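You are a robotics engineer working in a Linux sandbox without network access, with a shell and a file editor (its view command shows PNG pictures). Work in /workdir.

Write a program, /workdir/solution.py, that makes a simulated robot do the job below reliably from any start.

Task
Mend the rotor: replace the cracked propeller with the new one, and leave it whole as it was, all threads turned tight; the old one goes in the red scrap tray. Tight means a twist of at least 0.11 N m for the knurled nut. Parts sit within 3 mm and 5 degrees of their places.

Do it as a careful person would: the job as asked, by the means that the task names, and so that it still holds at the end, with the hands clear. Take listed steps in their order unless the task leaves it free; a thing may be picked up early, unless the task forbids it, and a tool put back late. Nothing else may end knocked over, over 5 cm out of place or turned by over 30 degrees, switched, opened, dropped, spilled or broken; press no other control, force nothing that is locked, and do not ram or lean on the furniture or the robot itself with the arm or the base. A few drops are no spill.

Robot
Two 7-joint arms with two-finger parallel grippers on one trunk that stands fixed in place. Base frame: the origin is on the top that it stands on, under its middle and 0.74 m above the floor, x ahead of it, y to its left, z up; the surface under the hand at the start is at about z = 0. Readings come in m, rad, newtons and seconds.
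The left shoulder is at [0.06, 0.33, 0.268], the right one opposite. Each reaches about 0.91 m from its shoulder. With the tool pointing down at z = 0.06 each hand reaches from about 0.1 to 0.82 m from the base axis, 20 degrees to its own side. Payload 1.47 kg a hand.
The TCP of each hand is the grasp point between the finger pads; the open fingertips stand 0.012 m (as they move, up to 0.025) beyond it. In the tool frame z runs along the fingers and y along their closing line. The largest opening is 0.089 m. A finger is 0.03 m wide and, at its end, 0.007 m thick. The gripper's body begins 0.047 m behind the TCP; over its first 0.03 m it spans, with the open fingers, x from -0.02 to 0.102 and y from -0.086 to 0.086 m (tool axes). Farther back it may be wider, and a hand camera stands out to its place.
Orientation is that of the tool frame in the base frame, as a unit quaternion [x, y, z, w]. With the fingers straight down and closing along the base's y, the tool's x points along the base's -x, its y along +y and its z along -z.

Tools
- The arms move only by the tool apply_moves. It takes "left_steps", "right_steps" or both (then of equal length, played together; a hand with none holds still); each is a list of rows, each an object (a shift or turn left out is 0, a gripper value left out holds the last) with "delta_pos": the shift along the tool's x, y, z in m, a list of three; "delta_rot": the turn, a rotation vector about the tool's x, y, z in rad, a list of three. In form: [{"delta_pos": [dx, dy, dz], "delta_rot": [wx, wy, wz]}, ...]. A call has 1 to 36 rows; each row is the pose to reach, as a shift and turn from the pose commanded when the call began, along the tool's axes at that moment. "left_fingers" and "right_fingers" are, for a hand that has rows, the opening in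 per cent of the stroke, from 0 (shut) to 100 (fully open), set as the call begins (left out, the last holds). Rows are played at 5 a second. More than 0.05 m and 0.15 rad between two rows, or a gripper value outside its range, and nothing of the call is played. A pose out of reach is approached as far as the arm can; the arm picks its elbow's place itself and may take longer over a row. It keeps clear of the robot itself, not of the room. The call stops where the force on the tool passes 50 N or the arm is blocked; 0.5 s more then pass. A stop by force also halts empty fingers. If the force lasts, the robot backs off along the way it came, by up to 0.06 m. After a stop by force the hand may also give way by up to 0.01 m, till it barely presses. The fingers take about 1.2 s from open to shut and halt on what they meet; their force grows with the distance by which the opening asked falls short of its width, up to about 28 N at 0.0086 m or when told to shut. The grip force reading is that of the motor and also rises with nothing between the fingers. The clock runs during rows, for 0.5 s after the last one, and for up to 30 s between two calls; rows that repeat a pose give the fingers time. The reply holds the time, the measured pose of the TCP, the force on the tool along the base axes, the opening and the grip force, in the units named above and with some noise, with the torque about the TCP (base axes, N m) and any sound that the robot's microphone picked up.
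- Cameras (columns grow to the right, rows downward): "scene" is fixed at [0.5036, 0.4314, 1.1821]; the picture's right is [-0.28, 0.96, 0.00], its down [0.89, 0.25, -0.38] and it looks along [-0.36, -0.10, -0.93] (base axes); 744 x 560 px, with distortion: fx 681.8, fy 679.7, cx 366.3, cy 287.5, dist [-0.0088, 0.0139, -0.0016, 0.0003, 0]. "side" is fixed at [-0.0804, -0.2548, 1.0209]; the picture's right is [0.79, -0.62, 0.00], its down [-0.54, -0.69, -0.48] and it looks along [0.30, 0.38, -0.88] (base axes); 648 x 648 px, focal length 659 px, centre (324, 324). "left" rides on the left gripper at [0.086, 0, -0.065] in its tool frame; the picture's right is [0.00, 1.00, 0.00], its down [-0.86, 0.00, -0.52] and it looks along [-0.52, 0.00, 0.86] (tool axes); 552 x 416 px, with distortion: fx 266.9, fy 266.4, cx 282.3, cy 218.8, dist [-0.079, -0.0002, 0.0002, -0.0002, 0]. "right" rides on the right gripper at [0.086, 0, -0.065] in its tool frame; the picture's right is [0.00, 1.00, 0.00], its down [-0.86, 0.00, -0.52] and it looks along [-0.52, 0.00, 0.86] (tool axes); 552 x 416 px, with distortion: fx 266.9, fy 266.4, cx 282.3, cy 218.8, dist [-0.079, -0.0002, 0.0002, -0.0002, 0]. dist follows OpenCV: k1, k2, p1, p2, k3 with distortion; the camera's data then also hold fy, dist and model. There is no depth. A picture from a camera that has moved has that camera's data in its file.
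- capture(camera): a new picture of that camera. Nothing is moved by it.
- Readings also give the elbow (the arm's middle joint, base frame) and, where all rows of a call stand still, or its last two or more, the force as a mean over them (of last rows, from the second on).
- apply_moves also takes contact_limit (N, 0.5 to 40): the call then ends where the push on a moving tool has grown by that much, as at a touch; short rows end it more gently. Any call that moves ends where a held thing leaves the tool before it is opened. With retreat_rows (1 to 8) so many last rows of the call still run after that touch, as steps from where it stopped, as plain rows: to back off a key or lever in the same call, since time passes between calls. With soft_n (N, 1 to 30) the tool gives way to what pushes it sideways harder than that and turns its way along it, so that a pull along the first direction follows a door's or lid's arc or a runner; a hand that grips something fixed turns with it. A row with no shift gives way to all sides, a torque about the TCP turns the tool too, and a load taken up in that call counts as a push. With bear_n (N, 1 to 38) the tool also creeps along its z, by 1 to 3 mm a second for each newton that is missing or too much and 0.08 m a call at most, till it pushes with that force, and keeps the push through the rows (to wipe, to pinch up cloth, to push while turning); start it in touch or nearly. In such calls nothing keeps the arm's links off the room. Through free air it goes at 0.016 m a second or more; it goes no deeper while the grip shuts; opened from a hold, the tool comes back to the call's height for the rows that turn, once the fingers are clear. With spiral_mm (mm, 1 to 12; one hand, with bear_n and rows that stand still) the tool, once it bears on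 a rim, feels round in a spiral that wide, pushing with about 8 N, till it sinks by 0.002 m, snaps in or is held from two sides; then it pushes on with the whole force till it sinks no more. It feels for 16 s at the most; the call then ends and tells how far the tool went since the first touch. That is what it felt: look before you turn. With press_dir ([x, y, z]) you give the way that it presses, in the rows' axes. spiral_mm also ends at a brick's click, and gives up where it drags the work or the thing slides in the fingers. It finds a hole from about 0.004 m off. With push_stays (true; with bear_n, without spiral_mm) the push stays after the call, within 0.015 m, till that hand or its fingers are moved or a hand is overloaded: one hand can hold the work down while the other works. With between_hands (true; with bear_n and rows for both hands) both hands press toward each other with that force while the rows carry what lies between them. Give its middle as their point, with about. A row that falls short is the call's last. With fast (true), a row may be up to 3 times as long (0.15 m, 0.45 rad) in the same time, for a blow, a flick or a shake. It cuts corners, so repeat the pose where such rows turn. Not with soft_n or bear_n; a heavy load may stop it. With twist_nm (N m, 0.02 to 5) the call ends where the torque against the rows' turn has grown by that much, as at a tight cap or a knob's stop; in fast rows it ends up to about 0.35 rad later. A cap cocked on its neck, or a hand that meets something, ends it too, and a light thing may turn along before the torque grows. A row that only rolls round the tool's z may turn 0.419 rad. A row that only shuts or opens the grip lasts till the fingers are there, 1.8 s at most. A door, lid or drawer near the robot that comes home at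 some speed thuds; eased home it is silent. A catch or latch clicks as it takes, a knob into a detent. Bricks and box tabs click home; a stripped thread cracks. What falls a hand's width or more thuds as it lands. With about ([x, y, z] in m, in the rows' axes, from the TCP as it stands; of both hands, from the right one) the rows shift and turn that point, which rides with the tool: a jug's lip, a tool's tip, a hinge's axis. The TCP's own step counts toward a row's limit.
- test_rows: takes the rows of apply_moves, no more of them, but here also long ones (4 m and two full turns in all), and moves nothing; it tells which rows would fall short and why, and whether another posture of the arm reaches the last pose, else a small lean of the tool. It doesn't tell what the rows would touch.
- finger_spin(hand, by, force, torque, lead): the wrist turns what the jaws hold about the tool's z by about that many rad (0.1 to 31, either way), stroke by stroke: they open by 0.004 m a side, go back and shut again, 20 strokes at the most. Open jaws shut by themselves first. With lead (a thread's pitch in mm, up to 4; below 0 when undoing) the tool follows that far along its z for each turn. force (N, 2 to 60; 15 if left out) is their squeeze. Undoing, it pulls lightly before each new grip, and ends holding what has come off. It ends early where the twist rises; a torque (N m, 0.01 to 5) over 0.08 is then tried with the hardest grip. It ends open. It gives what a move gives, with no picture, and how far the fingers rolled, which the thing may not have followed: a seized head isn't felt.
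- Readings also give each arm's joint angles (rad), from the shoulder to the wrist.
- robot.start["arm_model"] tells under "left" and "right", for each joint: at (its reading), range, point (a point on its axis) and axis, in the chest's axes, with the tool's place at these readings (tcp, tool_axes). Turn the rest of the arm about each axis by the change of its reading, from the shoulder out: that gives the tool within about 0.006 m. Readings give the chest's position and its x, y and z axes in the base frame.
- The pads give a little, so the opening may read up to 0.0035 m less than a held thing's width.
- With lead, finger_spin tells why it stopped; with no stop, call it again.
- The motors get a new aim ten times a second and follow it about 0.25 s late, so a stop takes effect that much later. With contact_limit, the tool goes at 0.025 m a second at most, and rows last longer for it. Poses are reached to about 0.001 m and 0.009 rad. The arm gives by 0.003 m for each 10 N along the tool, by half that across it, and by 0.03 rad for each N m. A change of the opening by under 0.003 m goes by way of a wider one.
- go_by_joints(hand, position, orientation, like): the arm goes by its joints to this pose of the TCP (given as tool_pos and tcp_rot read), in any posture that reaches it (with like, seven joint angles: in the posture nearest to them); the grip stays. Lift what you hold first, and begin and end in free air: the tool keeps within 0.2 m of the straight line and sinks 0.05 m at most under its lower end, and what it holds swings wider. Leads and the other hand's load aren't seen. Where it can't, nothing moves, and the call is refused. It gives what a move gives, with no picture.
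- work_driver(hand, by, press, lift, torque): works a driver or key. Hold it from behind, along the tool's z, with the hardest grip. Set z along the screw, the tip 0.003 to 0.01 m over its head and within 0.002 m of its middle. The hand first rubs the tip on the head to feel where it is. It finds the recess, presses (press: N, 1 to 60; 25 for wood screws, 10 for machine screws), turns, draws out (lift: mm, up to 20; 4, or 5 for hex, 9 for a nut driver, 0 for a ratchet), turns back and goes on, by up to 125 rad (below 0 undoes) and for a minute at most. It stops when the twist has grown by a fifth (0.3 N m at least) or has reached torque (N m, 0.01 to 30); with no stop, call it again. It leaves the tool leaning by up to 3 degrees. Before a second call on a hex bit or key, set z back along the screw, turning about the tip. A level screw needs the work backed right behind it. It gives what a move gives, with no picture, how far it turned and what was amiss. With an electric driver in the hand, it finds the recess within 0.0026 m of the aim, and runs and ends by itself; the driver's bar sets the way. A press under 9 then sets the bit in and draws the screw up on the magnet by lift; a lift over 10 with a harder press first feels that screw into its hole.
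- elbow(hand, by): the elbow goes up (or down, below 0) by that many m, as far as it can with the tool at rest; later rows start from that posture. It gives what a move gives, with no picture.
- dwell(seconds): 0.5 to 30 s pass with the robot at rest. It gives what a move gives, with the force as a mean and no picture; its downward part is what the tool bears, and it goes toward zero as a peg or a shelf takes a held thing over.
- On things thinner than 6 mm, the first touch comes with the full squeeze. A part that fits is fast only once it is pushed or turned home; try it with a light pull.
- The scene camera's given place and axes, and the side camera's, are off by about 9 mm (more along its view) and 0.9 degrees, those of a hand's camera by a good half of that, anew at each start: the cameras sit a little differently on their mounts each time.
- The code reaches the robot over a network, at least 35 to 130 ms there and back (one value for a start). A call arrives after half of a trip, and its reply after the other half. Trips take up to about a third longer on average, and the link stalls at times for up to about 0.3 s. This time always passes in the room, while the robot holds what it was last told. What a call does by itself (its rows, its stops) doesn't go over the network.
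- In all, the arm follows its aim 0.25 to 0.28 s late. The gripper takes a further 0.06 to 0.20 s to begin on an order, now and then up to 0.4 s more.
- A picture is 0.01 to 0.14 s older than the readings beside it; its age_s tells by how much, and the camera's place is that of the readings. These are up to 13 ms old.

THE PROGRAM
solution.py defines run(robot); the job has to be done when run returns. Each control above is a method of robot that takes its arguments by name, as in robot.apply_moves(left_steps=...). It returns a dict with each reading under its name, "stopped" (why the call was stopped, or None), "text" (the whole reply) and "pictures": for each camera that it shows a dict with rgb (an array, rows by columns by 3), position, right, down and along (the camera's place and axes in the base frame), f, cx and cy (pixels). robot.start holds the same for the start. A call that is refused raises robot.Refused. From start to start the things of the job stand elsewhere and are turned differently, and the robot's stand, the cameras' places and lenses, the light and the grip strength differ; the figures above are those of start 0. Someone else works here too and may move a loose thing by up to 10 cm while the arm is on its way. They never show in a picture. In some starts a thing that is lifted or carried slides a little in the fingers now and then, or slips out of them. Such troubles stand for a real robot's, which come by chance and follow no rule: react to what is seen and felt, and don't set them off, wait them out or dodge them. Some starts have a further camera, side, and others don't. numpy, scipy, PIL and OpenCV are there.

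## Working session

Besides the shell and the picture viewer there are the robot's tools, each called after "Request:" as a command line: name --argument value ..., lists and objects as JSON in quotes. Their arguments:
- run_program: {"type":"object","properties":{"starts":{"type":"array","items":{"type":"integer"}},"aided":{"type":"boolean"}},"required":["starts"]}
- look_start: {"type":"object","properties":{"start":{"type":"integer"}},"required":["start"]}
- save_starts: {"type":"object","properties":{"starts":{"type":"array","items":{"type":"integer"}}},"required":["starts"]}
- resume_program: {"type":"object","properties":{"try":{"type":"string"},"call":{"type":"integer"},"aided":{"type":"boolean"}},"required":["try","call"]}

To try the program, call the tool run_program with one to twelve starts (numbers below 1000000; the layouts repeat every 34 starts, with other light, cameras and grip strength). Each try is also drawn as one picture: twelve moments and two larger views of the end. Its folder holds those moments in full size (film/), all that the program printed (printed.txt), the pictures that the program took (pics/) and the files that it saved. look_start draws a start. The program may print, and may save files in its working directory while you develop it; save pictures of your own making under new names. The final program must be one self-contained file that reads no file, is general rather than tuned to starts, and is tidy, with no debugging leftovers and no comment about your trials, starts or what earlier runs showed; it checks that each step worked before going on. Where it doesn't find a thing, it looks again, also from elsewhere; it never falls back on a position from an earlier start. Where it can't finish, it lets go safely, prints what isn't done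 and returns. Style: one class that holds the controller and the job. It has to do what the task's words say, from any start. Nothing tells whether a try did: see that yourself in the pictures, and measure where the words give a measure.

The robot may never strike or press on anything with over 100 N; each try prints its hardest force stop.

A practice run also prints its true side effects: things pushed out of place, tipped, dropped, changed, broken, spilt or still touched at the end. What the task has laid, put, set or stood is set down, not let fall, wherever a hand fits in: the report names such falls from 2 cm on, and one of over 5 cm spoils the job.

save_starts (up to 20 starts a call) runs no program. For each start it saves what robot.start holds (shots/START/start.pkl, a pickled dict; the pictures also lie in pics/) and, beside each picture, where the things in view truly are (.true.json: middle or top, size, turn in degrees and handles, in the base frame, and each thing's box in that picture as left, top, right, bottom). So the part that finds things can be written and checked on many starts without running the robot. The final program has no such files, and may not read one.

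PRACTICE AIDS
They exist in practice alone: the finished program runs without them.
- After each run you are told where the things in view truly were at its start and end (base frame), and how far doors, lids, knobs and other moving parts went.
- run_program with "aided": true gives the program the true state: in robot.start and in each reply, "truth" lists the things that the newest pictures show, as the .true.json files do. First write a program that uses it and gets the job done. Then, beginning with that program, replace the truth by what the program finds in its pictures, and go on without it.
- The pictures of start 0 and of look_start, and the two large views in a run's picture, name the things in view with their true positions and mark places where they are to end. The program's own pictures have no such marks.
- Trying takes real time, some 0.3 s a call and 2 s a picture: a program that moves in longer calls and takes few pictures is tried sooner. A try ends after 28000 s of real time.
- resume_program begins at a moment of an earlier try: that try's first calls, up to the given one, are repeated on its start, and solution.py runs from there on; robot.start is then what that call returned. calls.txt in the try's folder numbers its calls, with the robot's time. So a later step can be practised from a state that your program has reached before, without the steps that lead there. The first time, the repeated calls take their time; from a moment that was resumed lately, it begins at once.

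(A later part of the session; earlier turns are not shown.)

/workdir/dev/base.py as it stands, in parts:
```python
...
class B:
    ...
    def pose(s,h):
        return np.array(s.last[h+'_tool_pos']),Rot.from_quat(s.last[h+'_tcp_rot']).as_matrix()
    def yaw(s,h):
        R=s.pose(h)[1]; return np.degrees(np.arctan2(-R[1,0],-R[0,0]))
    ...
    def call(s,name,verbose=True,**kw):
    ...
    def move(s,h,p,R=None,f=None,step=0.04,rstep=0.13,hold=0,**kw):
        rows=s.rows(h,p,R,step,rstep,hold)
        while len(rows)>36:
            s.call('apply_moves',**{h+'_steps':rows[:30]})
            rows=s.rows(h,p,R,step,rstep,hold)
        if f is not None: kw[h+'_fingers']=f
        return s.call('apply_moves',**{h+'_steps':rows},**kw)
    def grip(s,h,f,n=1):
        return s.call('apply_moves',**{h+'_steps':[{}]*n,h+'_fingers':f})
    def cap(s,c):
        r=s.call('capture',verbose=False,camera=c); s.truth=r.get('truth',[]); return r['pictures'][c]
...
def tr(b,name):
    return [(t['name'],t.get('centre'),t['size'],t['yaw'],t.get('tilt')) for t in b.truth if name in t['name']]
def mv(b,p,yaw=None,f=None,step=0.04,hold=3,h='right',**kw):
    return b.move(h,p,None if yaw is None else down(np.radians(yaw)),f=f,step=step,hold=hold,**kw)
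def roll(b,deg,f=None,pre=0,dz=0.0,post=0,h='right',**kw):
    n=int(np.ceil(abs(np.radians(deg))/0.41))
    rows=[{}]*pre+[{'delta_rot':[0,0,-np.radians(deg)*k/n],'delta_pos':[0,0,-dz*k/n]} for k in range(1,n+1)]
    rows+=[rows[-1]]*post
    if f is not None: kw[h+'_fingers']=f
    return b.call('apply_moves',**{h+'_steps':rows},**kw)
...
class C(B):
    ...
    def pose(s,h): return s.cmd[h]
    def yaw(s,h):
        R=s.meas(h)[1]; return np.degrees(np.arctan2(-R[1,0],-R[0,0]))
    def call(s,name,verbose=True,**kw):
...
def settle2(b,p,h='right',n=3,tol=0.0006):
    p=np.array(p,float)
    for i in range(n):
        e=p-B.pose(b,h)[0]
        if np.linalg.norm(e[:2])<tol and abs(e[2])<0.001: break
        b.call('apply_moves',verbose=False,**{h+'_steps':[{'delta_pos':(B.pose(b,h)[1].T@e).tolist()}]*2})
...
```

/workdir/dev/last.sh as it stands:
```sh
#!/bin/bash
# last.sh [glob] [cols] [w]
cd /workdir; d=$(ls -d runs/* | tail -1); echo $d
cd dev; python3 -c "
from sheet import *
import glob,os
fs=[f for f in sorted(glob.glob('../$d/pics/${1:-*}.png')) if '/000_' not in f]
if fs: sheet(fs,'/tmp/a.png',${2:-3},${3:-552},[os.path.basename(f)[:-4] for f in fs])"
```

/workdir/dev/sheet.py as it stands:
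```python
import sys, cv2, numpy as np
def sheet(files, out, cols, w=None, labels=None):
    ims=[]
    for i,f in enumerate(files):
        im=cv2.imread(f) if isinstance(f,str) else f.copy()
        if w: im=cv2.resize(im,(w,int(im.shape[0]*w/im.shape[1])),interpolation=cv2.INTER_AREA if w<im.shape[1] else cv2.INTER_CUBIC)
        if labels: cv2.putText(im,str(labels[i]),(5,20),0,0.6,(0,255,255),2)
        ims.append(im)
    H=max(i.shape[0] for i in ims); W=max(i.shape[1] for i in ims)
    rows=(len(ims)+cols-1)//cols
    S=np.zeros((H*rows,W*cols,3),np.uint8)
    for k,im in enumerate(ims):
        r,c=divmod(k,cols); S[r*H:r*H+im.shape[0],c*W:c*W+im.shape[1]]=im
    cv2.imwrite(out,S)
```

```bash
cd /workdir; d=$(ls -d runs/* | tail -1); cut -c1-240 $d/printed.txt; tail -2 $d/calls.txt
```

```text
apply_moves {'right_fingers': 34} t 703.7 [[0.2462, 0.3217, 0.1032], [0.3, 0.3, 0.1], [0.01, 0.02, 0.01], 0.0304, 0.1] yaw -114.4 [] 2.1s
apply_moves {'right_fingers': 0} t 705.9 [[0.2449, 0.3219, 0.1021], [1.9, -1.3, -0.5], [-0.06, -0.04, 0.0], 0.0223, 28.8] yaw -114.7 [] 1.2s
0 0 yaw -124.5 [-0.07 -0.02  0.06] [2.9, -3.3, 0.6] 0.0223 0.102 ([0.245, 0.322, 0.073], [0.022, 0.022, 0.019], 2.0, 0)
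0 1 yaw -134.7 [-0.0067  0.0167 -0.0067] [0.2, -1.1, 3.0] 0.0212 0.1021 
0 2 yaw -144.8 [-0.0433  0.      0.1333] [2.0, -2.0, 1.8] 0.0212 0.1021 
0 3 yaw -154.3 [-0.01   -0.0033  0.13  ] [-0.4, 0.0, -0.5] 0.0216 0.1021 ([0.245, 0.322, 0.073], [0.022, 0.022, 0.019], -15.0, 0)
0 4 yaw -164.6 [-0.0233  0.0333  0.1333] [-2.4, -1.7, 0.3] 0.022 0.1024 
0 5 yaw -174.8 [ 0.07   -0.0867 -0.0867] [2.5, 1.2, -1.3] 0.0218 0.1025 
0 6 yaw 175.2 [-0.0333  0.0033  0.1433] [0.3, 1.5, 0.5] 0.0218 0.1026 ([0.245, 0.322, 0.073], [0.022, 0.022, 0.019], -15.0, 0)
0 7 yaw 165.4 [-0.0333 -0.0667  0.11  ] [3.0, 0.1, 2.0] 0.0219 0.1028 
0 8 yaw 155.0 [-0.03    0.0367 -0.1067] [-1.3, 2.3, 2.1] 0.0215 0.1027 
0 9 yaw 145.4 [0.04   0.03   0.1467] [0.4, 2.8, 1.5] 0.0215 0.1026 ([0.245, 0.322, 0.073], [0.022, 0.022, 0.019], -15.0, 0)
0 10 yaw 135.7 [-0.01    0.0167  0.1667] [-1.2, -0.3, 2.7] 0.0218 0.1024 
0 11 yaw 125.0 [ 0.     -0.0167 -0.0967] [-0.5, -1.9, 2.8] 0.0214 0.1021 
0 12 yaw 115.5 [0.03   0.04   0.1367] [1.9, 1.7, 1.2] 0.0214 0.1018 ([0.245, 0.322, 0.073], [0.022, 0.022, 0.019], -15.0, 0)
apply_moves {'right_fingers': 34} t 755.2 [[0.2442, 0.323, 0.103], [0.8, -0.4, 0.6], [-0.02, -0.02, -0.01], 0.0302, 0.1] yaw -115.2 [] 1.2s
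apply_moves {'right_fingers': 0} t 758.4 [[0.2454, 0.3219, 0.102], [0.6, 0.2, 0.1], [0.02, 0.0, -0.05], 0.0213, 27.6] yaw -115.4 [] 0.8s
1 0 yaw -124.6 [0.0133 0.0167 0.24  ] [0.5, 0.1, 0.2] 0.0213 0.1019 ([0.245, 0.322, 0.073], [0.022, 0.022, 0.019], -15.0, 0)
462 761.8 s apply_moves
463 761.9 s capture
```

```bash
cd /workdir; cat > dev/e21.py <<'EOF'
def run(robot):
    b=B(robot); h='right'
    xy=np.array([0.245,0.322])
    a=(-170-b.yaw(h))%360
    roll(b,a,f=34,pre=3)
    settle2(b,[*xy,0.102])
    for T in (0.09,0.13,0.16,0.2,0.25,0.3,0.4,0.6):
        r=b.call('finger_spin',hand=h,by=1.5,force=30,torque=T,lead=1)
        b.cap(h); print(T,tr(b,'nut')[0])
        if 'crack' in r['text']: break
EOF
cat dev/base.py dev/e21.py > solution.py
```

```text
(no output)
```

Request:
resume_program --try "runs/026_start1" --call 394 --aided true

```text
start 1: the program ran to its end; ended at 831 s after 20 calls; force stops 0; side effects: none; picture: runs/028_start1/film.png
truly, at the start (base frame, m): new propeller middle [0.172, -0.106, 0.007], turned -67.0 degrees; clamp plate middle [0.245, 0.3, 0.059], turned -90.0 degrees; spinner middle [0.245, 0.3, 0.091], turned -90.0 degrees; cracked propeller middle [0.245, 0.3, 0.049], turned -90.0 degrees; red scrap tray top [0.173, 0.689, 0.004], turned -71.0 degrees; rotor leaflet middle [0.496, 0.386, 0.133], turned -80.0 degrees
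truly, at the end (base frame, m): new propeller middle [0.245, 0.3, 0.049], turned -90.0 degrees; clamp plate middle [0.245, 0.3, 0.059], turned -90.0 degrees; knurled nut middle [0.245, 0.322, 0.073], turned -15.0 degrees; knurled nut middle [0.301, 0.031, 0.011], turned 1.0 degrees; spinner middle [0.363, -0.05, 0.028], turned -90.0 degrees; cracked propeller middle [0.463, -0.201, 0.007], turned -90.0 degrees; red scrap tray top [0.173, 0.689, 0.004], turned -71.0 degrees; rotor leaflet middle [0.496, 0.386, 0.133], turned -80.0 degrees; scrap tray middle [0.173, 0.689, 0.015], turned -71.0 degrees
.0, -0.02], 0.0326, 0.1] yaw -177.9 ['fingers rolled: 0.017', 'strokes: 2', 'stopped: the twist at the wrist rose to the torque asked for'] 5.8s
0.09 ('knurled nut', [0.245, 0.322, 0.073], [0.022, 0.022, 0.019], 1.0, 0)
finger_spin {'hand': 'right', 'by': 1.5, 'force': 30, 'torque': 0.13, 'lead': 1} t 729.6 [[0.2456, 0.3219, 0.1026], [0.4, -0.2, -0.8], [0.04, 0.01, -0.02], 0.0337, 0.1] yaw 177.3 ['fingers rolled: 0.017', 'strokes: 2', 'stopped: the twist at the wrist rose to the torque asked for'] 5.5s
0.13 ('knurled nut', [0.245, 0.322, 0.073], [0.022, 0.022, 0.019], -15.0, 0)
finger_spin {'hand': 'right', 'by': 1.5, 'force': 30, 'torque': 0.16, 'lead': 1} t 741.9 [[0.2456, 0.322, 0.1023], [-0.6, 0.2, 0.2], [0.02, -0.04, 0.02], 0.0321, 0.0] yaw 177.1 ['fingers rolled: 0.0', 'strokes: 2', 'stopped: the twist at the wrist rose to the torque asked for'] 6.5s
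0.16 ('knurled nut', [0.245, 0.322, 0.073], [0.022, 0.022, 0.019], -15.0, 0)
finger_spin {'hand': 'right', 'by': 1.5, 'force': 30, 'torque': 0.2, 'lead': 1} t 754.1 [[0.2464, 0.3221, 0.1022], [0.1, 0.9, 1.9], [-0.01, 0.0, 0.0], 0.0321, 0.0] yaw 175.0 ['fingers rolled: 0.017', 'strokes: 2', 'stopped: the twist at the wrist rose to the torque asked for'] 7.6s
0.2 ('knurled nut', [0.245, 0.322, 0.073], [0.022, 0.022, 0.019], -15.0, 0)
finger_spin {'hand': 'right', 'by': 1.5, 'force': 30, 'torque': 0.25, 'lead': 1} t 762.7 [[0.2451, 0.3218, 0.1021], [0.2, -0.5, -0.1], [0.0, 0.0, 0.02], 0.0321, 0.0] yaw 89.4 ['fingers rolled: 1.501', 'strokes: 2'] 5.2s
0.25 ('knurled nut', [0.245, 0.322, 0.073], [0.022, 0.022, 0.019], -15.0, 0)
finger_spin {'hand': 'right', 'by': 1.5, 'force': 30, 'torque': 0.3, 'lead': 1} t 793.1 [[0.2453, 0.3218, 0.1019], [0.4, -0.4, 0.4], [0.0, 0.02, -0.01], 0.0321, 0.0] yaw 119.3 ['fingers rolled: 1.501', 'strokes: 3'] 15.6s
0.3 ('knurled nut', [0.245, 0.322, 0.073], [0.022, 0.022, 0.019], -15.0, 0)
finger_spin {'hand': 'right', 'by': 1.5, 'force': 30, 'torque': 0.4, 'lead': 1} t 808.6 [[0.2454, 0.3209, 0.1021], [-0.3, -0.4, -0.4], [0.02, 0.01, -0.02], 0.0321, 0.1] yaw 93.9 ['fingers rolled: 1.501', 'strokes: 2'] 8.4s
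0.4 ('knurled nut', [0.245, 0.322, 0.073], [0.022, 0.022, 0.019], -15.0, 0)
finger_spin {'hand': 'right', 'by': 1.5, 'force': 30, 'torque': 0.6, 'lead': 1} t 830.7 [[0.2454, 0.3219, 0.1019], [-0.4, -0.1, 1.0], [-0.01, 0.02, -0.01], 0.0331, 0.0] yaw 127.8 ['fingers rolled: 1.501', 'strokes: 2'] 13.4s
0.6 ('knurled nut', [0.245, 0.322, 0.073], [0.022, 0.022, 0.019], -15.0, 0)
```

```bash
cd /workdir; d=$(ls -d runs/* | tail -1); cut -c1-600 $d/printed.txt; tail -2 $d/calls.txt
```

```text
apply_moves {'right_fingers': 34} t 703.1 [[0.2464, 0.3227, 0.1021], [0.3, 0.4, 0.2], [0.0, 0.02, 0.01], 0.0304, 0.1] yaw -169.7 [] 0.8s
finger_spin {'hand': 'right', 'by': 1.5, 'force': 30, 'torque': 0.09, 'lead': 1} t 717.9 [[0.2455, 0.3219, 0.1028], [0.4, 0.0, -0.3], [0.03, 0.0, -0.02], 0.0326, 0.1] yaw -177.9 ['fingers rolled: 0.017', 'strokes: 2', 'stopped: the twist at the wrist rose to the torque asked for'] 5.8s
0.09 ('knurled nut', [0.245, 0.322, 0.073], [0.022, 0.022, 0.019], 1.0, 0)
finger_spin {'hand': 'right', 'by': 1.5, 'force': 30, 'torque': 0.13, 'lead': 1} t 729.6 [[0.2456, 0.3219, 0.1026], [0.4, -0.2, -0.8], [0.04, 0.01, -0.02], 0.0337, 0.1] yaw 177.3 ['fingers rolled: 0.017', 'strokes: 2', 'stopped: the twist at the wrist rose to the torque asked for'] 5.5s
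0.13 ('knurled nut', [0.245, 0.322, 0.073], [0.022, 0.022, 0.019], -15.0, 0)
finger_spin {'hand': 'right', 'by': 1.5, 'force': 30, 'torque': 0.16, 'lead': 1} t 741.9 [[0.2456, 0.322, 0.1023], [-0.6, 0.2, 0.2], [0.02, -0.04, 0.02], 0.0321, 0.0] yaw 177.1 ['fingers rolled: 0.0', 'strokes: 2', 'stopped: the twist at the wrist rose to the torque asked for'] 6.5s
0.16 ('knurled nut', [0.245, 0.322, 0.073], [0.022, 0.022, 0.019], -15.0, 0)
finger_spin {'hand': 'right', 'by': 1.5, 'force': 30, 'torque': 0.2, 'lead': 1} t 754.1 [[0.2464, 0.3221, 0.1022], [0.1, 0.9, 1.9], [-0.01, 0.0, 0.0], 0.0321, 0.0] yaw 175.0 ['fingers rolled: 0.017', 'strokes: 2', 'stopped: the twist at the wrist rose to the torque asked for'] 7.6s
0.2 ('knurled nut', [0.245, 0.322, 0.073], [0.022, 0.022, 0.019], -15.0, 0)
finger_spin {'hand': 'right', 'by': 1.5, 'force': 30, 'torque': 0.25, 'lead': 1} t 762.7 [[0.2451, 0.3218, 0.1021], [0.2, -0.5, -0.1], [0.0, 0.0, 0.02], 0.0321, 0.0] yaw 89.4 ['fingers rolled: 1.501', 'strokes: 2'] 5.2s
0.25 ('knurled nut', [0.245, 0.322, 0.073], [0.022, 0.022, 0.019], -15.0, 0)
finger_spin {'hand': 'right', 'by': 1.5, 'force': 30, 'torque': 0.3, 'lead': 1} t 793.1 [[0.2453, 0.3218, 0.1019], [0.4, -0.4, 0.4], [0.0, 0.02, -0.01], 0.0321, 0.0] yaw 119.3 ['fingers rolled: 1.501', 'strokes: 3'] 15.6s
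0.3 ('knurled nut', [0.245, 0.322, 0.073], [0.022, 0.022, 0.019], -15.0, 0)
finger_spin {'hand': 'right', 'by': 1.5, 'force': 30, 'torque': 0.4, 'lead': 1} t 808.6 [[0.2454, 0.3209, 0.1021], [-0.3, -0.4, -0.4], [0.02, 0.01, -0.02], 0.0321, 0.1] yaw 93.9 ['fingers rolled: 1.501', 'strokes: 2'] 8.4s
0.4 ('knurled nut', [0.245, 0.322, 0.073], [0.022, 0.022, 0.019], -15.0, 0)
finger_spin {'hand': 'right', 'by': 1.5, 'force': 30, 'torque': 0.6, 'lead': 1} t 830.7 [[0.2454, 0.3219, 0.1019], [-0.4, -0.1, 1.0], [-0.01, 0.02, -0.01], 0.0331, 0.0] yaw 127.8 ['fingers rolled: 1.501', 'strokes: 2'] 13.4s
0.6 ('knurled nut', [0.245, 0.322, 0.073], [0.022, 0.022, 0.019], -15.0, 0)
413 830.7 s finger_spin
414 830.8 s capture
```

```bash
cd /workdir; cat > dev/e22.py <<'EOF'
def run(robot):
    b=B(robot); h='right'
    mv(b,[0.245,0.322,0.15],hold=0)
    mv(b,[0.363,-0.05,0.15],-180,f=50,hold=0)
    mv(b,[0.363,-0.05,0.10],-180); b.cap(h)
    mv(b,[0.363,-0.05,0.067],-180,step=0.008)
    settle2(b,[0.363,-0.05,0.067])
    b.grip(h,0); b.cap(h)
    mv(b,[0.363,-0.05,0.17],-180,hold=0)
    mv(b,[0.245,0.3,0.17],-180,hold=0)
    mv(b,[0.245,0.3,0.155],-180)
    settle2(b,[0.245,0.3,0.155])
    b.cap(h); print(tr(b,'spinner'))
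    b.move(h,b.pose(h)[0]+[0,0,-0.03],step=0.002,contact_limit=3)
    b.cap(h); print(tr(b,'spinner'))
    settle2(b,[0.245,0.3,b.pose(h)[0][2]+0.001])
    for i in range(14):
        r=b.call('apply_moves',right_steps=[{'delta_pos':[0,0,0.001]}]*2)
        if r['right_wrist_force'][2]>25: break
    b.cap(h); print(tr(b,'spinner'))
EOF
cat dev/base.py dev/e22.py > solution.py
```

```text
(no output)
```

Request:
resume_program --try "runs/028_start1" --call 414 --aided true

```text
start 1: the program ran to its end; ended at 872 s after 34 calls; force stops 0; side effects: rotor spinner is still touched; picture: runs/029_start1/film.png
truly, at the start (base frame, m): new propeller middle [0.172, -0.106, 0.007], turned -67.0 degrees; clamp plate middle [0.245, 0.3, 0.059], turned -90.0 degrees; spinner middle [0.245, 0.3, 0.091], turned -90.0 degrees; cracked propeller middle [0.245, 0.3, 0.049], turned -90.0 degrees; red scrap tray top [0.173, 0.689, 0.004], turned -71.0 degrees; rotor leaflet middle [0.496, 0.386, 0.133], turned -80.0 degrees
truly, at the end (base frame, m): new propeller middle [0.245, 0.3, 0.049], turned -90.0 degrees; clamp plate middle [0.245, 0.3, 0.059], turned -90.0 degrees; knurled nut middle [0.245, 0.322, 0.073], turned -15.0 degrees; knurled nut middle [0.301, 0.031, 0.011], turned 1.0 degrees; spinner middle [0.245, 0.3, 0.091], turned -90.0 degrees; cracked propeller middle [0.463, -0.201, 0.007], turned -90.0 degrees; red scrap tray top [0.173, 0.689, 0.004], turned -71.0 degrees; rotor leaflet middle [0.496, 0.386, 0.133], turned -80.0 degrees; scrap tray middle [0.173, 0.689, 0.015], turned -71.0 degrees
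] 0.8s
apply_moves {} t 846.0 [[0.3604, -0.0534, 0.1707], [-1.0, -0.3, -0.1], [0.03, 0.01, -0.02], 0.024, 28.3] yaw -179.9 [] 0.7s
apply_moves {} t 849.4 [[0.2467, 0.3018, 0.169], [0.1, -0.1, -0.9], [0.0, 0.0, 0.02], 0.024, 27.8] yaw -179.9 [] 1.9s
apply_moves {} t 850.8 [[0.2461, 0.2995, 0.1552], [0.1, 0.2, -0.5], [-0.04, -0.01, 0.0], 0.024, 27.9] yaw -179.9 [] 0.8s
[('spinner', [0.244, 0.3, 0.116], [0.074, 0.074, 0.055], -90.0, 0)]
apply_moves {'contact_limit': 3} t 856.2 [[0.2455, 0.3, 0.1351], [0.9, -0.3, -0.7], [0.04, -0.04, 0.0], 0.024, 28.5] yaw -180.0 ['stopped in row 14 (right hand): the force on the tool changed by as much as was asked; the commanded'] 1.6s
[('spinner', [0.244, 0.3, 0.097], [0.074, 0.074, 0.055], -90.0, 0)]
apply_moves {} t 858.4 [[0.245, 0.3002, 0.1362], [0.2, 0.5, 0.4], [0.03, 0.02, 0.04], 0.024, 28.2] yaw -179.9 [] 0.5s
apply_moves {} t 860.2 [[0.2453, 0.3001, 0.1351], [0.4, -0.5, 1.0], [0.0, 0.0, 0.0], 0.024, 27.8] yaw -179.9 [] 0.9s
apply_moves {} t 861.2 [[0.245, 0.3, 0.135], [2.0, 0.4, 2.4], [-0.02, -0.09, -0.03], 0.024, 28.2] yaw -180.0 [] 0.5s
apply_moves {} t 862.2 [[0.2449, 0.2998, 0.1322], [2.4, 1.2, 0.2], [0.07, -0.15, 0.04], 0.024, 28.0] yaw -180.0 [] 0.6s
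apply_moves {} t 863.2 [[0.2451, 0.2999, 0.1314], [1.7, 0.5, 1.8], [0.06, -0.15, 0.02], 0.024, 27.9] yaw -180.0 [] 0.6s
apply_moves {} t 864.2 [[0.245, 0.2999, 0.1312], [2.8, -0.3, 2.0], [0.06, -0.14, 0.01], 0.024, 27.8] yaw -180.0 [] 0.6s
apply_moves {} t 865.2 [[0.2457, 0.3, 0.1302], [2.0, -1.8, 4.8], [-0.03, 0.02, 0.05], 0.024, 27.7] yaw -180.0 ['heard: snap'] 0.7s
apply_moves {} t 866.3 [[0.2456, 0.3, 0.1302], [3.0, -2.3, 5.8], [-0.06, -0.02, 0.06], 0.024, 28.0] yaw -180.0 [] 0.8s
apply_moves {} t 867.3 [[0.2456, 0.3, 0.1302], [2.6, -3.5, 6.5], [-0.09, -0.03, 0.01], 0.024, 28.1] yaw -180.0 [] 0.6s
apply_moves {} t 868.3 [[0.2456, 0.3, 0.1302], [3.4, -3.6, 7.0], [-0.09, -0.02, 0.02], 0.024, 28.2] yaw -180.0 [] 0.6s
apply_moves {} t 869.3 [[0.2458, 0.3001, 0.1302], [2.1, -4.1, 9.0], [-0.13, -0.02, 0.04], 0.024, 27.9] yaw -180.0 [] 0.6s
apply_moves {} t 870.3 [[0.2458, 0.3001, 0.1302], [1.6, -8.6, 10.3], [-0.09, 0.02, 0.06], 0.024, 27.5] yaw -180.0 [] 0.6s
apply_moves {} t 871.3 [[0.2458, 0.3001, 0.1302], [2.0, -9.7, 11.6], [-0.18, 0.02, 0.08], 0.024, 28.1] yaw -180.0 [] 0.6s
apply_moves {} t 872.3 [[0.2458, 0.3002, 0.1302], [1.3, -9.9, 14.1], [-0.23, 0.01, 0.07], 0.024, 28.1] yaw -180.0 [] 0.6s
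[('spinner', [0.245, 0.3, 0.091], [0.074, 0.074, 0.055], -90.0, 0)]
```

```bash
cd /workdir; d=$(ls -d runs/* | tail -1); cut -c1-300 $d/printed.txt; tail -22 $d/calls.txt; bash dev/last.sh
```

```text
apply_moves {} t 831.8 [[0.2474, 0.3215, 0.1519], [0.0, 0.6, 0.2], [-0.01, -0.04, 0.01], 0.0328, 0.1] yaw 127.8 [] 0.6s
apply_moves {'right_fingers': 50} t 835.2 [[0.36, -0.0508, 0.1439], [0.4, -1.3, 0.3], [0.0, -0.01, 0.0], 0.0448, 0.0] yaw 179.5 [] 1.5s
apply_moves {} t 836.8 [[0.3627, -0.0501, 0.101], [-0.9, -0.1, 0.2], [-0.02, 0.02, 0.01], 0.0448, 0.1] yaw -179.9 [] 1.0s
apply_moves {} t 839.1 [[0.3646, -0.0496, 0.07], [0.0, -0.3, -0.6], [0.0, -0.02, -0.03], 0.0448, 0.1] yaw -179.9 [] 0.9s
apply_moves {'right_fingers': 0} t 844.7 [[0.3637, -0.0495, 0.0661], [0.1, -0.4, 0.3], [0.01, 0.02, 0.0], 0.024, 27.9] yaw -179.9 [] 0.8s
apply_moves {} t 846.0 [[0.3604, -0.0534, 0.1707], [-1.0, -0.3, -0.1], [0.03, 0.01, -0.02], 0.024, 28.3] yaw -179.9 [] 0.7s
apply_moves {} t 849.4 [[0.2467, 0.3018, 0.169], [0.1, -0.1, -0.9], [0.0, 0.0, 0.02], 0.024, 27.8] yaw -179.9 [] 1.9s
apply_moves {} t 850.8 [[0.2461, 0.2995, 0.1552], [0.1, 0.2, -0.5], [-0.04, -0.01, 0.0], 0.024, 27.9] yaw -179.9 [] 0.8s
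[('spinner', [0.244, 0.3, 0.116], [0.074, 0.074, 0.055], -90.0, 0)]
apply_moves {'contact_limit': 3} t 856.2 [[0.2455, 0.3, 0.1351], [0.9, -0.3, -0.7], [0.04, -0.04, 0.0], 0.024, 28.5] yaw -180.0 ['stopped in row 14 (right hand): the force on the tool changed by as much as was asked; the commanded'] 1.6s
[('spinner', [0.244, 0.3, 0.097], [0.074, 0.074, 0.055], -90.0, 0)]
apply_moves {} t 858.4 [[0.245, 0.3002, 0.1362], [0.2, 0.5, 0.4], [0.03, 0.02, 0.04], 0.024, 28.2] yaw -179.9 [] 0.5s
apply_moves {} t 860.2 [[0.2453, 0.3001, 0.1351], [0.4, -0.5, 1.0], [0.0, 0.0, 0.0], 0.024, 27.8] yaw -179.9 [] 0.9s
apply_moves {} t 861.2 [[0.245, 0.3, 0.135], [2.0, 0.4, 2.4], [-0.02, -0.09, -0.03], 0.024, 28.2] yaw -180.0 [] 0.5s
apply_moves {} t 862.2 [[0.2449, 0.2998, 0.1322], [2.4, 1.2, 0.2], [0.07, -0.15, 0.04], 0.024, 28.0] yaw -180.0 [] 0.6s
apply_moves {} t 863.2 [[0.2451, 0.2999, 0.1314], [1.7, 0.5, 1.8], [0.06, -0.15, 0.02], 0.024, 27.9] yaw -180.0 [] 0.6s
apply_moves {} t 864.2 [[0.245, 0.2999, 0.1312], [2.8, -0.3, 2.0], [0.06, -0.14, 0.01], 0.024, 27.8] yaw -180.0 [] 0.6s
apply_moves {} t 865.2 [[0.2457, 0.3, 0.1302], [2.0, -1.8, 4.8], [-0.03, 0.02, 0.05], 0.024, 27.7] yaw -180.0 ['heard: snap'] 0.7s
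apply_moves {} t 866.3 [[0.2456, 0.3, 0.1302], [3.0, -2.3, 5.8], [-0.06, -0.02, 0.06], 0.024, 28.0] yaw -180.0 [] 0.8s
apply_moves {} t 867.3 [[0.2456, 0.3, 0.1302], [2.6, -3.5, 6.5], [-0.09, -0.03, 0.01], 0.024, 28.1] yaw -180.0 [] 0.6s
apply_moves {} t 868.3 [[0.2456, 0.3, 0.1302], [3.4, -3.6, 7.0], [-0.09, -0.02, 0.02], 0.024, 28.2] yaw -180.0 [] 0.6s
apply_moves {} t 869.3 [[0.2458, 0.3001, 0.1302], [2.1, -4.1, 9.0], [-0.13, -0.02, 0.04], 0.024, 27.9] yaw -180.0 [] 0.6s
apply_moves {} t 870.3 [[0.2458, 0.3001, 0.1302], [1.6, -8.6, 10.3], [-0.09, 0.02, 0.06], 0.024, 27.5] yaw -180.0 [] 0.6s
apply_moves {} t 871.3 [[0.2458, 0.3001, 0.1302], [2.0, -9.7, 11.6], [-0.18, 0.02, 0.08], 0.024, 28.1] yaw -180.0 [] 0.6s
apply_moves {} t 872.3 [[0.2458, 0.3002, 0.1302], [1.3, -9.9, 14.1], [-0.23, 0.01, 0.07], 0.024, 28.1] yaw -180.0 [] 0.6s
[('spinner', [0.245, 0.3, 0.091], [0.074, 0.074, 0.055], -90.0, 0)]
427 850.8 s apply_moves
428 851.8 s apply_moves
429 852.8 s apply_moves
430 852.9 s capture
431 856.2 s apply_moves
432 856.4 s capture
433 857.4 s apply_moves
434 858.4 s apply_moves
435 860.2 s apply_moves
436 861.2 s apply_moves
437 862.2 s apply_moves
438 863.2 s apply_moves
439 864.2 s apply_moves
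440 865.2 s apply_moves
441 866.3 s apply_moves
442 867.3 s apply_moves
443 868.3 s apply_moves
444 869.3 s apply_moves
445 870.3 s apply_moves
446 871.3 s apply_moves
447 872.3 s apply_moves
448 872.4 s capture
runs/029_start1
```

View /tmp/a.png

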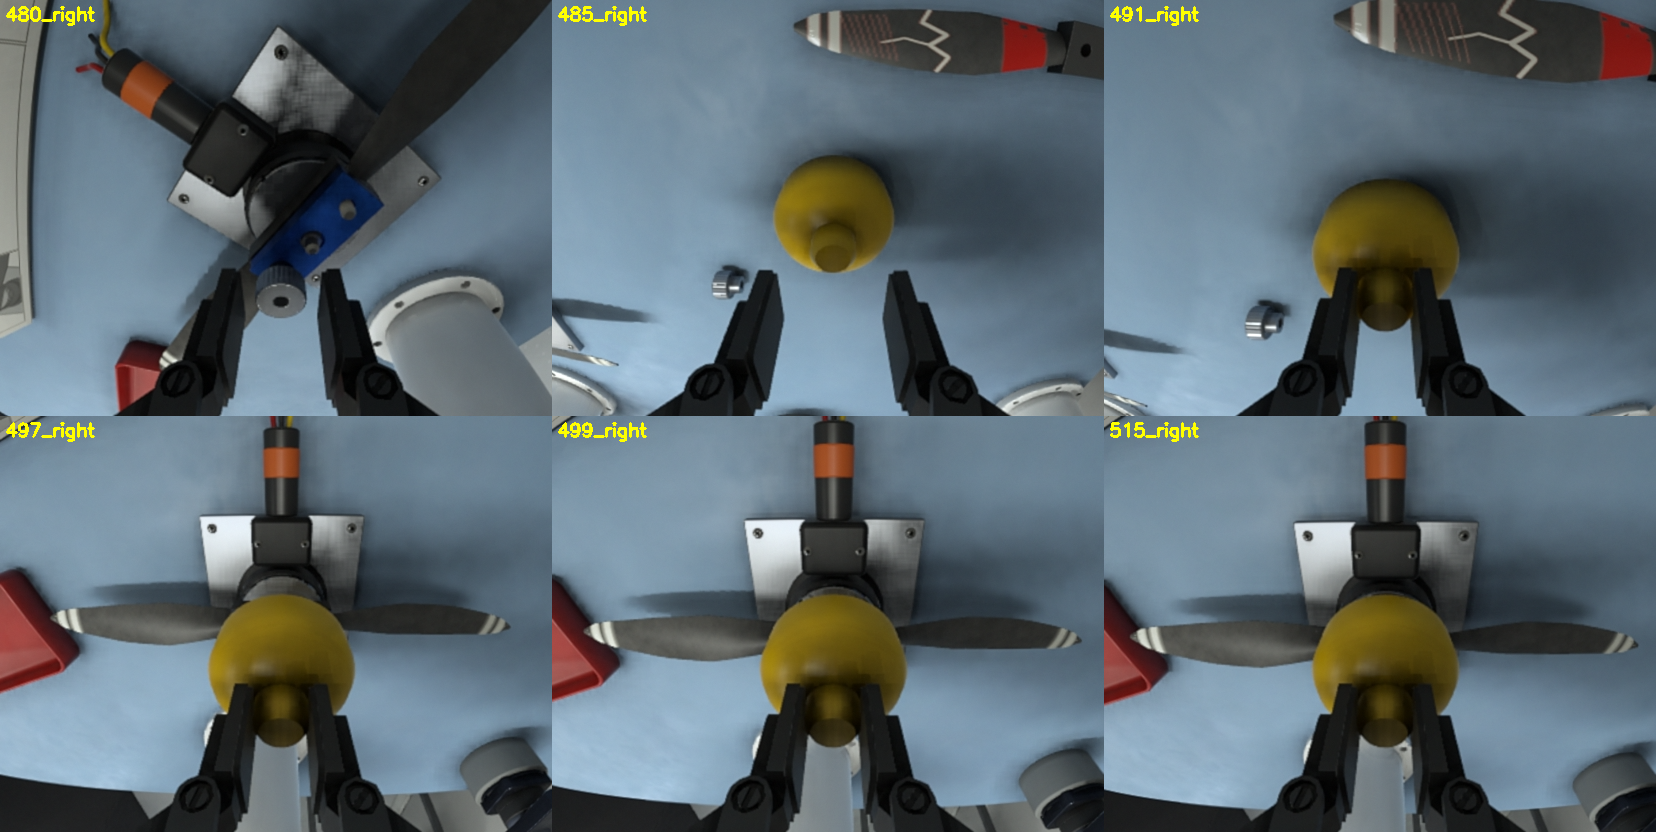

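```bash
cd /workdir; cat > dev/lay.py <<'EOF'
import json,glob,pickle,numpy as np
def layout(n):
    T={}
    for f in glob.glob(f'/workdir/shots/{n}/pics/*.true.json'):
        for t in json.load(open(f))['things']: T.setdefault(t['name'],t)
    return T
def start(n): return pickle.load(open(f'/workdir/shots/{n}/start.pkl','rb'))
if __name__=='__main__':
    for n in range(34):
        T=layout(n); s=start(n)
        g=lambda k,kk='centre':(np.array(T[k][kk][:2]),T[k]['yaw']) if k in T else (np.array([np.nan]*2),np.nan)
        r,ry=g('cracked propeller'); p,py=g('new propeller'); t,ty=g('red scrap tray','top'); l,ly=g('rotor leaflet')
        d=p-[0.06,-0.33]
        print(n,'rot',r,ry,'new',p,py,'r=%.2f az=%.0f'%(np.hypot(*d),np.degrees(np.arctan2(d[1],d[0]))),'tray',t,ty,'leaf',np.round(l-r,3),ly,list(s['pictures']),'R',np.round(s['right_tool_pos'],2),'L',np.round(s['left_tool_pos'],2))
EOF
python3 dev/lay.py; python3 -c "
import sys; sys.path.insert(0,'dev')
from lay import *
import pprint
s=start(1); pprint.pprint(s['arm_model'],width=200,compact=True)"
```

```text
0 rot [0.195 0.25 ] -90.0 new [ 0.201 -0.092] 48.0 r=0.28 az=59 tray [0.154 0.679] -88.0 leaf [0.273 0.052] -70.0 ['scene', 'right', 'left', 'side'] R [0.46 0.01 0.31] L [0.36 0.43 0.35]
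1 rot [0.245 0.3  ] -90.0 new [ 0.172 -0.106] -67.0 r=0.25 az=63 tray [0.173 0.689] -71.0 leaf [0.251 0.086] -80.0 ['scene', 'right', 'left', 'side'] R [0.39 0.06 0.3 ] L [0.37 0.44 0.4 ]
2 rot [0.245 0.3  ] -90.0 new [ 0.307 -0.076] -96.0 r=0.35 az=46 tray [0.284 0.694] -76.0 leaf [ 0.283 -0.081] -82.0 ['scene', 'right', 'left', 'side'] R [0.39 0.06 0.31] L [0.35 0.46 0.39]
3 rot [0.245 0.25 ] -90.0 new [ 0.273 -0.001] -111.0 r=0.39 az=57 tray [0.146 0.59 ] -88.0 leaf [ 0.323 -0.084] -102.0 ['scene', 'right', 'left', 'side'] R [0.46 0.03 0.33] L [0.4  0.42 0.3 ]
4 rot [0.245 0.3  ] -90.0 new [ 0.258 -0.077] 128.0 r=0.32 az=52 tray [0.157 0.689] -99.0 leaf [0.257 0.035] -103.0 ['scene', 'right', 'left', 'side'] R [0.39 0.07 0.33] L [0.36 0.52 0.4 ]
5 rot [0.245 0.3  ] -90.0 new [ 0.211 -0.042] 35.0 r=0.33 az=62 tray [0.264 0.691] -98.0 leaf [0.256 0.062] -91.0 ['scene', 'right', 'left', 'side'] R [0.5  0.03 0.31] L [0.37 0.48 0.33]
6 rot [0.245 0.3  ] -90.0 new [ 0.202 -0.089] -111.0 r=0.28 az=59 tray [0.168 0.695] -92.0 leaf [0.242 0.066] -78.0 ['scene', 'right', 'left', 'side'] R [0.39 0.07 0.34] L [0.42 0.49 0.32]
7 rot [ 0.195 -0.15 ] -90.0 new [ 0.13  -0.583] 78.0 r=0.26 az=-75 tray [0.217 0.252] -99.0 leaf [ 0.311 -0.025] -98.0 ['scene', 'right', 'left', 'side'] R [ 0.39 -0.51  0.3 ] L [ 0.32 -0.05  0.4 ]
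8 rot [0.245 0.3  ] -90.0 new [ 0.243 -0.012] -175.0 r=0.37 az=60 tray [0.281 0.692] -103.0 leaf [0.307 0.008] -79.0 ['scene', 'right', 'left', 'side'] R [0.46 0.02 0.34] L [0.41 0.46 0.39]
9 rot [ 0.315 -0.251] -45.0 new [ 0.401 -0.539] -13.0 r=0.40 az=-32 tray [0.16  0.061] -46.0 leaf [0.258 0.112] -45.0 ['scene', 'right', 'left', 'side'] R [ 0.4  -0.43  0.32] L [ 0.38 -0.08  0.3 ]
10 rot [0.245 0.3  ] -90.0 new [0.197 0.189] -12.0 r=0.54 az=75 tray [0.315 0.738] -109.0 leaf [ 0.303 -0.061] -100.0 ['scene', 'right', 'left', 'side'] R [0.39 0.   0.4 ] L [0.3  0.43 0.4 ]
11 rot [0.245 0.3  ] -90.0 new [ 0.333 -0.148] -95.0 r=0.33 az=34 tray [0.268 0.69 ] -83.0 leaf [ 0.262 -0.03 ] -84.0 ['scene', 'right', 'left', 'side'] R [0.39 0.04 0.34] L [0.36 0.38 0.35]
12 rot [0.245 0.2  ] -90.0 new [ 0.266 -0.057] 60.0 r=0.34 az=53 tray [0.178 0.613] -111.0 leaf [0.27  0.029] -80.0 ['scene', 'right', 'left', 'side'] R [0.46 0.03 0.35] L [0.38 0.42 0.31]
13 rot [0.245 0.25 ] -90.0 new [0.23  0.022] -11.0 r=0.39 az=64 tray [0.3   0.634] -82.0 leaf [ 0.321 -0.063] -90.0 ['scene', 'right', 'left', 'side'] R [0.46 0.02 0.36] L [0.38 0.53 0.37]
14 rot [0.245 0.25 ] -90.0 new [ 0.339 -0.09 ] 79.0 r=0.37 az=41 tray [0.159 0.664] -79.0 leaf [ 0.327 -0.026] -102.0 ['scene', 'right', 'left', 'side'] R [0.39 0.06 0.36] L [0.39 0.51 0.37]
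15 rot [0.195 0.3  ] -90.0 new [ 0.262 -0.096] -173.0 r=0.31 az=49 tray [0.252 0.675] -84.0 leaf [ 0.332 -0.006] -102.0 ['scene', 'right', 'left', 'side'] R [0.39 0.05 0.36] L [0.19 0.71 0.39]
16 rot [0.245 0.3  ] -90.0 new [ 0.284 -0.175] 132.0 r=0.27 az=35 tray [0.173 0.722] -85.0 leaf [ 0.281 -0.02 ] -89.0 ['scene', 'right', 'left', 'side'] R [0.39 0.05 0.35] L [0.36 0.49 0.37]
17 rot [0.195 0.25 ] -90.0 new [ 0.211 -0.016] -98.0 r=0.35 az=64 tray [0.247 0.674] -93.0 leaf [0.334 0.076] -79.0 ['scene', 'right', 'left', 'side'] R [0.39 0.07 0.34] L [0.37 0.44 0.35]
18 rot [0.195 0.25 ] -90.0 new [ 0.254 -0.045] -175.0 r=0.34 az=56 tray [0.276 0.665] -72.0 leaf [ 0.325 -0.031] -85.0 ['scene', 'right', 'left', 'side'] R [0.39 0.05 0.3 ] L [0.38 0.42 0.33]
19 rot [0.245 0.3  ] -90.0 new [0.251 0.155] -32.0 r=0.52 az=69 tray [0.261 0.738] -71.0 leaf [0.325 0.097] -87.0 ['scene', 'right', 'left', 'side'] R [0.39 0.06 0.32] L [0.36 0.53 0.31]
20 rot [0.195 0.25 ] -90.0 new [ 0.196 -0.049] -129.0 r=0.31 az=64 tray [0.133 0.654] -101.0 leaf [0.314 0.097] -99.0 ['scene', 'right', 'left', 'side'] R [0.32 0.03 0.38] L [0.41 0.45 0.3 ]
21 rot [0.195 0.3  ] -90.0 new [ 0.246 -0.031] -178.0 r=0.35 az=58 tray [0.176 0.712] -93.0 leaf [0.277 0.041] -89.0 ['scene', 'right', 'left', 'side'] R [0.39 0.07 0.32] L [0.19 0.71 0.31]
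22 rot [0.245 0.3  ] -90.0 new [0.189 0.003] 111.0 r=0.36 az=69 tray [0.234 0.733] -91.0 leaf [0.264 0.011] -91.0 ['scene', 'right', 'left', 'side'] R [0.39 0.07 0.35] L [0.37 0.55 0.38]
23 rot [0.195 0.3  ] -90.0 new [ 0.189 -0.141] 95.0 r=0.23 az=56 tray [0.234 0.686] -79.0 leaf [nan nan] nan ['scene', 'right', 'left', 'side'] R [0.31 0.06 0.4 ] L [0.19 0.71 0.31]
24 rot [0.245 0.3  ] -90.0 new [0.186 0.016] -49.0 r=0.37 az=70 tray [0.221 0.693] -108.0 leaf [0.287 0.086] -88.0 ['scene', 'right', 'left', 'side'] R [0.39 0.07 0.33] L [0.4  0.42 0.32]
25 rot [0.195 0.25 ] -90.0 new [0.228 0.038] -136.0 r=0.40 az=65 tray [0.122 0.675] -74.0 leaf [ 0.334 -0.029] -98.0 ['scene', 'right', 'left', 'side'] R [0.39 0.03 0.3 ] L [0.34 0.37 0.4 ]
26 rot [0.245 0.3  ] -90.0 new [ 0.217 -0.156] 2.0 r=0.23 az=48 tray [0.267 0.721] -85.0 leaf [0.335 0.002] -105.0 ['scene', 'right', 'left', 'side'] R [0.38 0.07 0.34] L [0.31 0.34 0.4 ]
27 rot [ 0.195 -0.15 ] -90.0 new [ 0.262 -0.384] -71.0 r=0.21 az=-15 tray [0.223 0.24 ] -102.0 leaf [ 0.299 -0.101] -86.0 ['scene', 'right', 'left', 'side'] R [ 0.36 -0.39  0.34] L [ 0.32 -0.03  0.37]
28 rot [0.195 0.25 ] -90.0 new [ 0.23  -0.142] 49.0 r=0.25 az=48 tray [0.147 0.643] -87.0 leaf [0.338 0.053] -76.0 ['scene', 'right', 'left', 'side'] R [0.46 0.01 0.34] L [0.37 0.45 0.32]
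29 rot [0.245 0.3  ] -90.0 new [0.347 0.176] -86.0 r=0.58 az=60 tray [0.186 0.706] -86.0 leaf [0.301 0.016] -100.0 ['scene', 'right', 'left', 'side'] R [0.39 0.02 0.39] L [0.38 0.46 0.4 ]
30 rot [0.195 0.25 ] -90.0 new [ 0.322 -0.032] 174.0 r=0.40 az=49 tray [0.154 0.667] -97.0 leaf [0.252 0.12 ] -85.0 ['scene', 'right', 'left', 'side'] R [0.39 0.01 0.39] L [0.4  0.53 0.38]
31 rot [0.195 0.25 ] -90.0 new [0.175 0.025] -81.0 r=0.37 az=72 tray [0.13  0.662] -93.0 leaf [0.319 0.072] -76.0 ['scene', 'right', 'left', 'side'] R [0.32 0.06 0.4 ] L [0.41 0.5  0.29]
32 rot [0.245 0.3  ] -90.0 new [0.148 0.012] -73.0 r=0.35 az=76 tray [0.283 0.73 ] -100.0 leaf [0.293 0.017] -105.0 ['scene', 'right', 'left', 'side'] R [0.31 0.06 0.4 ] L [0.43 0.44 0.35]
33 rot [0.195 0.25 ] -90.0 new [0.294 0.077] -90.0 r=0.47 az=60 tray [0.235 0.648] -88.0 leaf [0.285 0.135] -106.0 ['scene', 'right', 'left', 'side'] R [0.39 0.04 0.36] L [0.38 0.47 0.36]
{'left': {'at': [-0.81559, -0.48573, 0.32603, 1.96489, 0.15045, 1.63974, 2.6269],
          'axis': [[0.0, 0.0, -1.0], [-0.7282, 0.6854, 0.0], [0.32, 0.34, -0.8843], [-0.4957, 0.8555, 0.1495], [-0.8684, -0.4911, -0.0689], [-0.4923, 0.8705, -0.0001], [0.0, 0.0, 1.0]],
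          'point': [[0.06, 0.33, 0.0], [0.06, 0.33, 0.0], [-0.0338, 0.2304, 0.2591], [0.0086, 0.2509, 0.2824], [0.3072, 0.4064, 0.3824], [0.3072, 0.4064, 0.3824], [0.3733, 0.4438, 0.2854]],
          'range': [[-3.05433, 3.05433], [-2.02458, 2.05949], [-3.05433, 3.05433], [-0.05236, 3.15905], [-3.05433, 3.05433], [-1.65806, 3.10669], [-3.05433, 3.05433]],
          'slides': [False, False, False, False, False, False, False],
          'tcp': [0.3733, 0.4438, 0.1356],
          'tool_axes': [[-1.0, 0.0, 0.0], [0.0, 1.0, 0.0], [0.0, 0.0, -1.0]]},
 'right': {'at': [0.75224, 0.09338, 0.12147, 1.73049, -0.01169, 1.31842, -2.26561],
           'axis': [[0.0, 0.0, 1.0], [-0.6833, 0.7301, 0.0], [0.068, 0.0637, 0.9957], [-0.7663, 0.6424, 0.0113], [0.6199, 0.7439, -0.2496], [-0.7682, 0.6402, 0.0], [0.0, 0.0001, -1.0]],
           'point': [[0.06, -0.33, 0.0], [0.06, -0.33, 0.0], [0.0799, -0.3113, 0.2918], [0.1135, -0.2713, 0.2869], [0.3389, -0.0022, 0.2765], [0.3389, -0.0022, 0.2765], [0.3875, 0.0562, 0.1795]],
           'range': [[-3.05433, 3.05433], [-2.02458, 2.05949], [-3.05433, 3.05433], [-0.05236, 3.15905], [-3.05433, 3.05433], [-1.65806, 3.10669], [-3.05433, 3.05433]],
           'slides': [False, False, False, False, False, False, False],
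           'tcp': [0.3875, 0.0562, 0.0297],
           'tool_axes': [[-1.0, 0.0, 0.0], [0.0, 1.0, 0.0001], [0.0, 0.0001, -1.0]]}}
```

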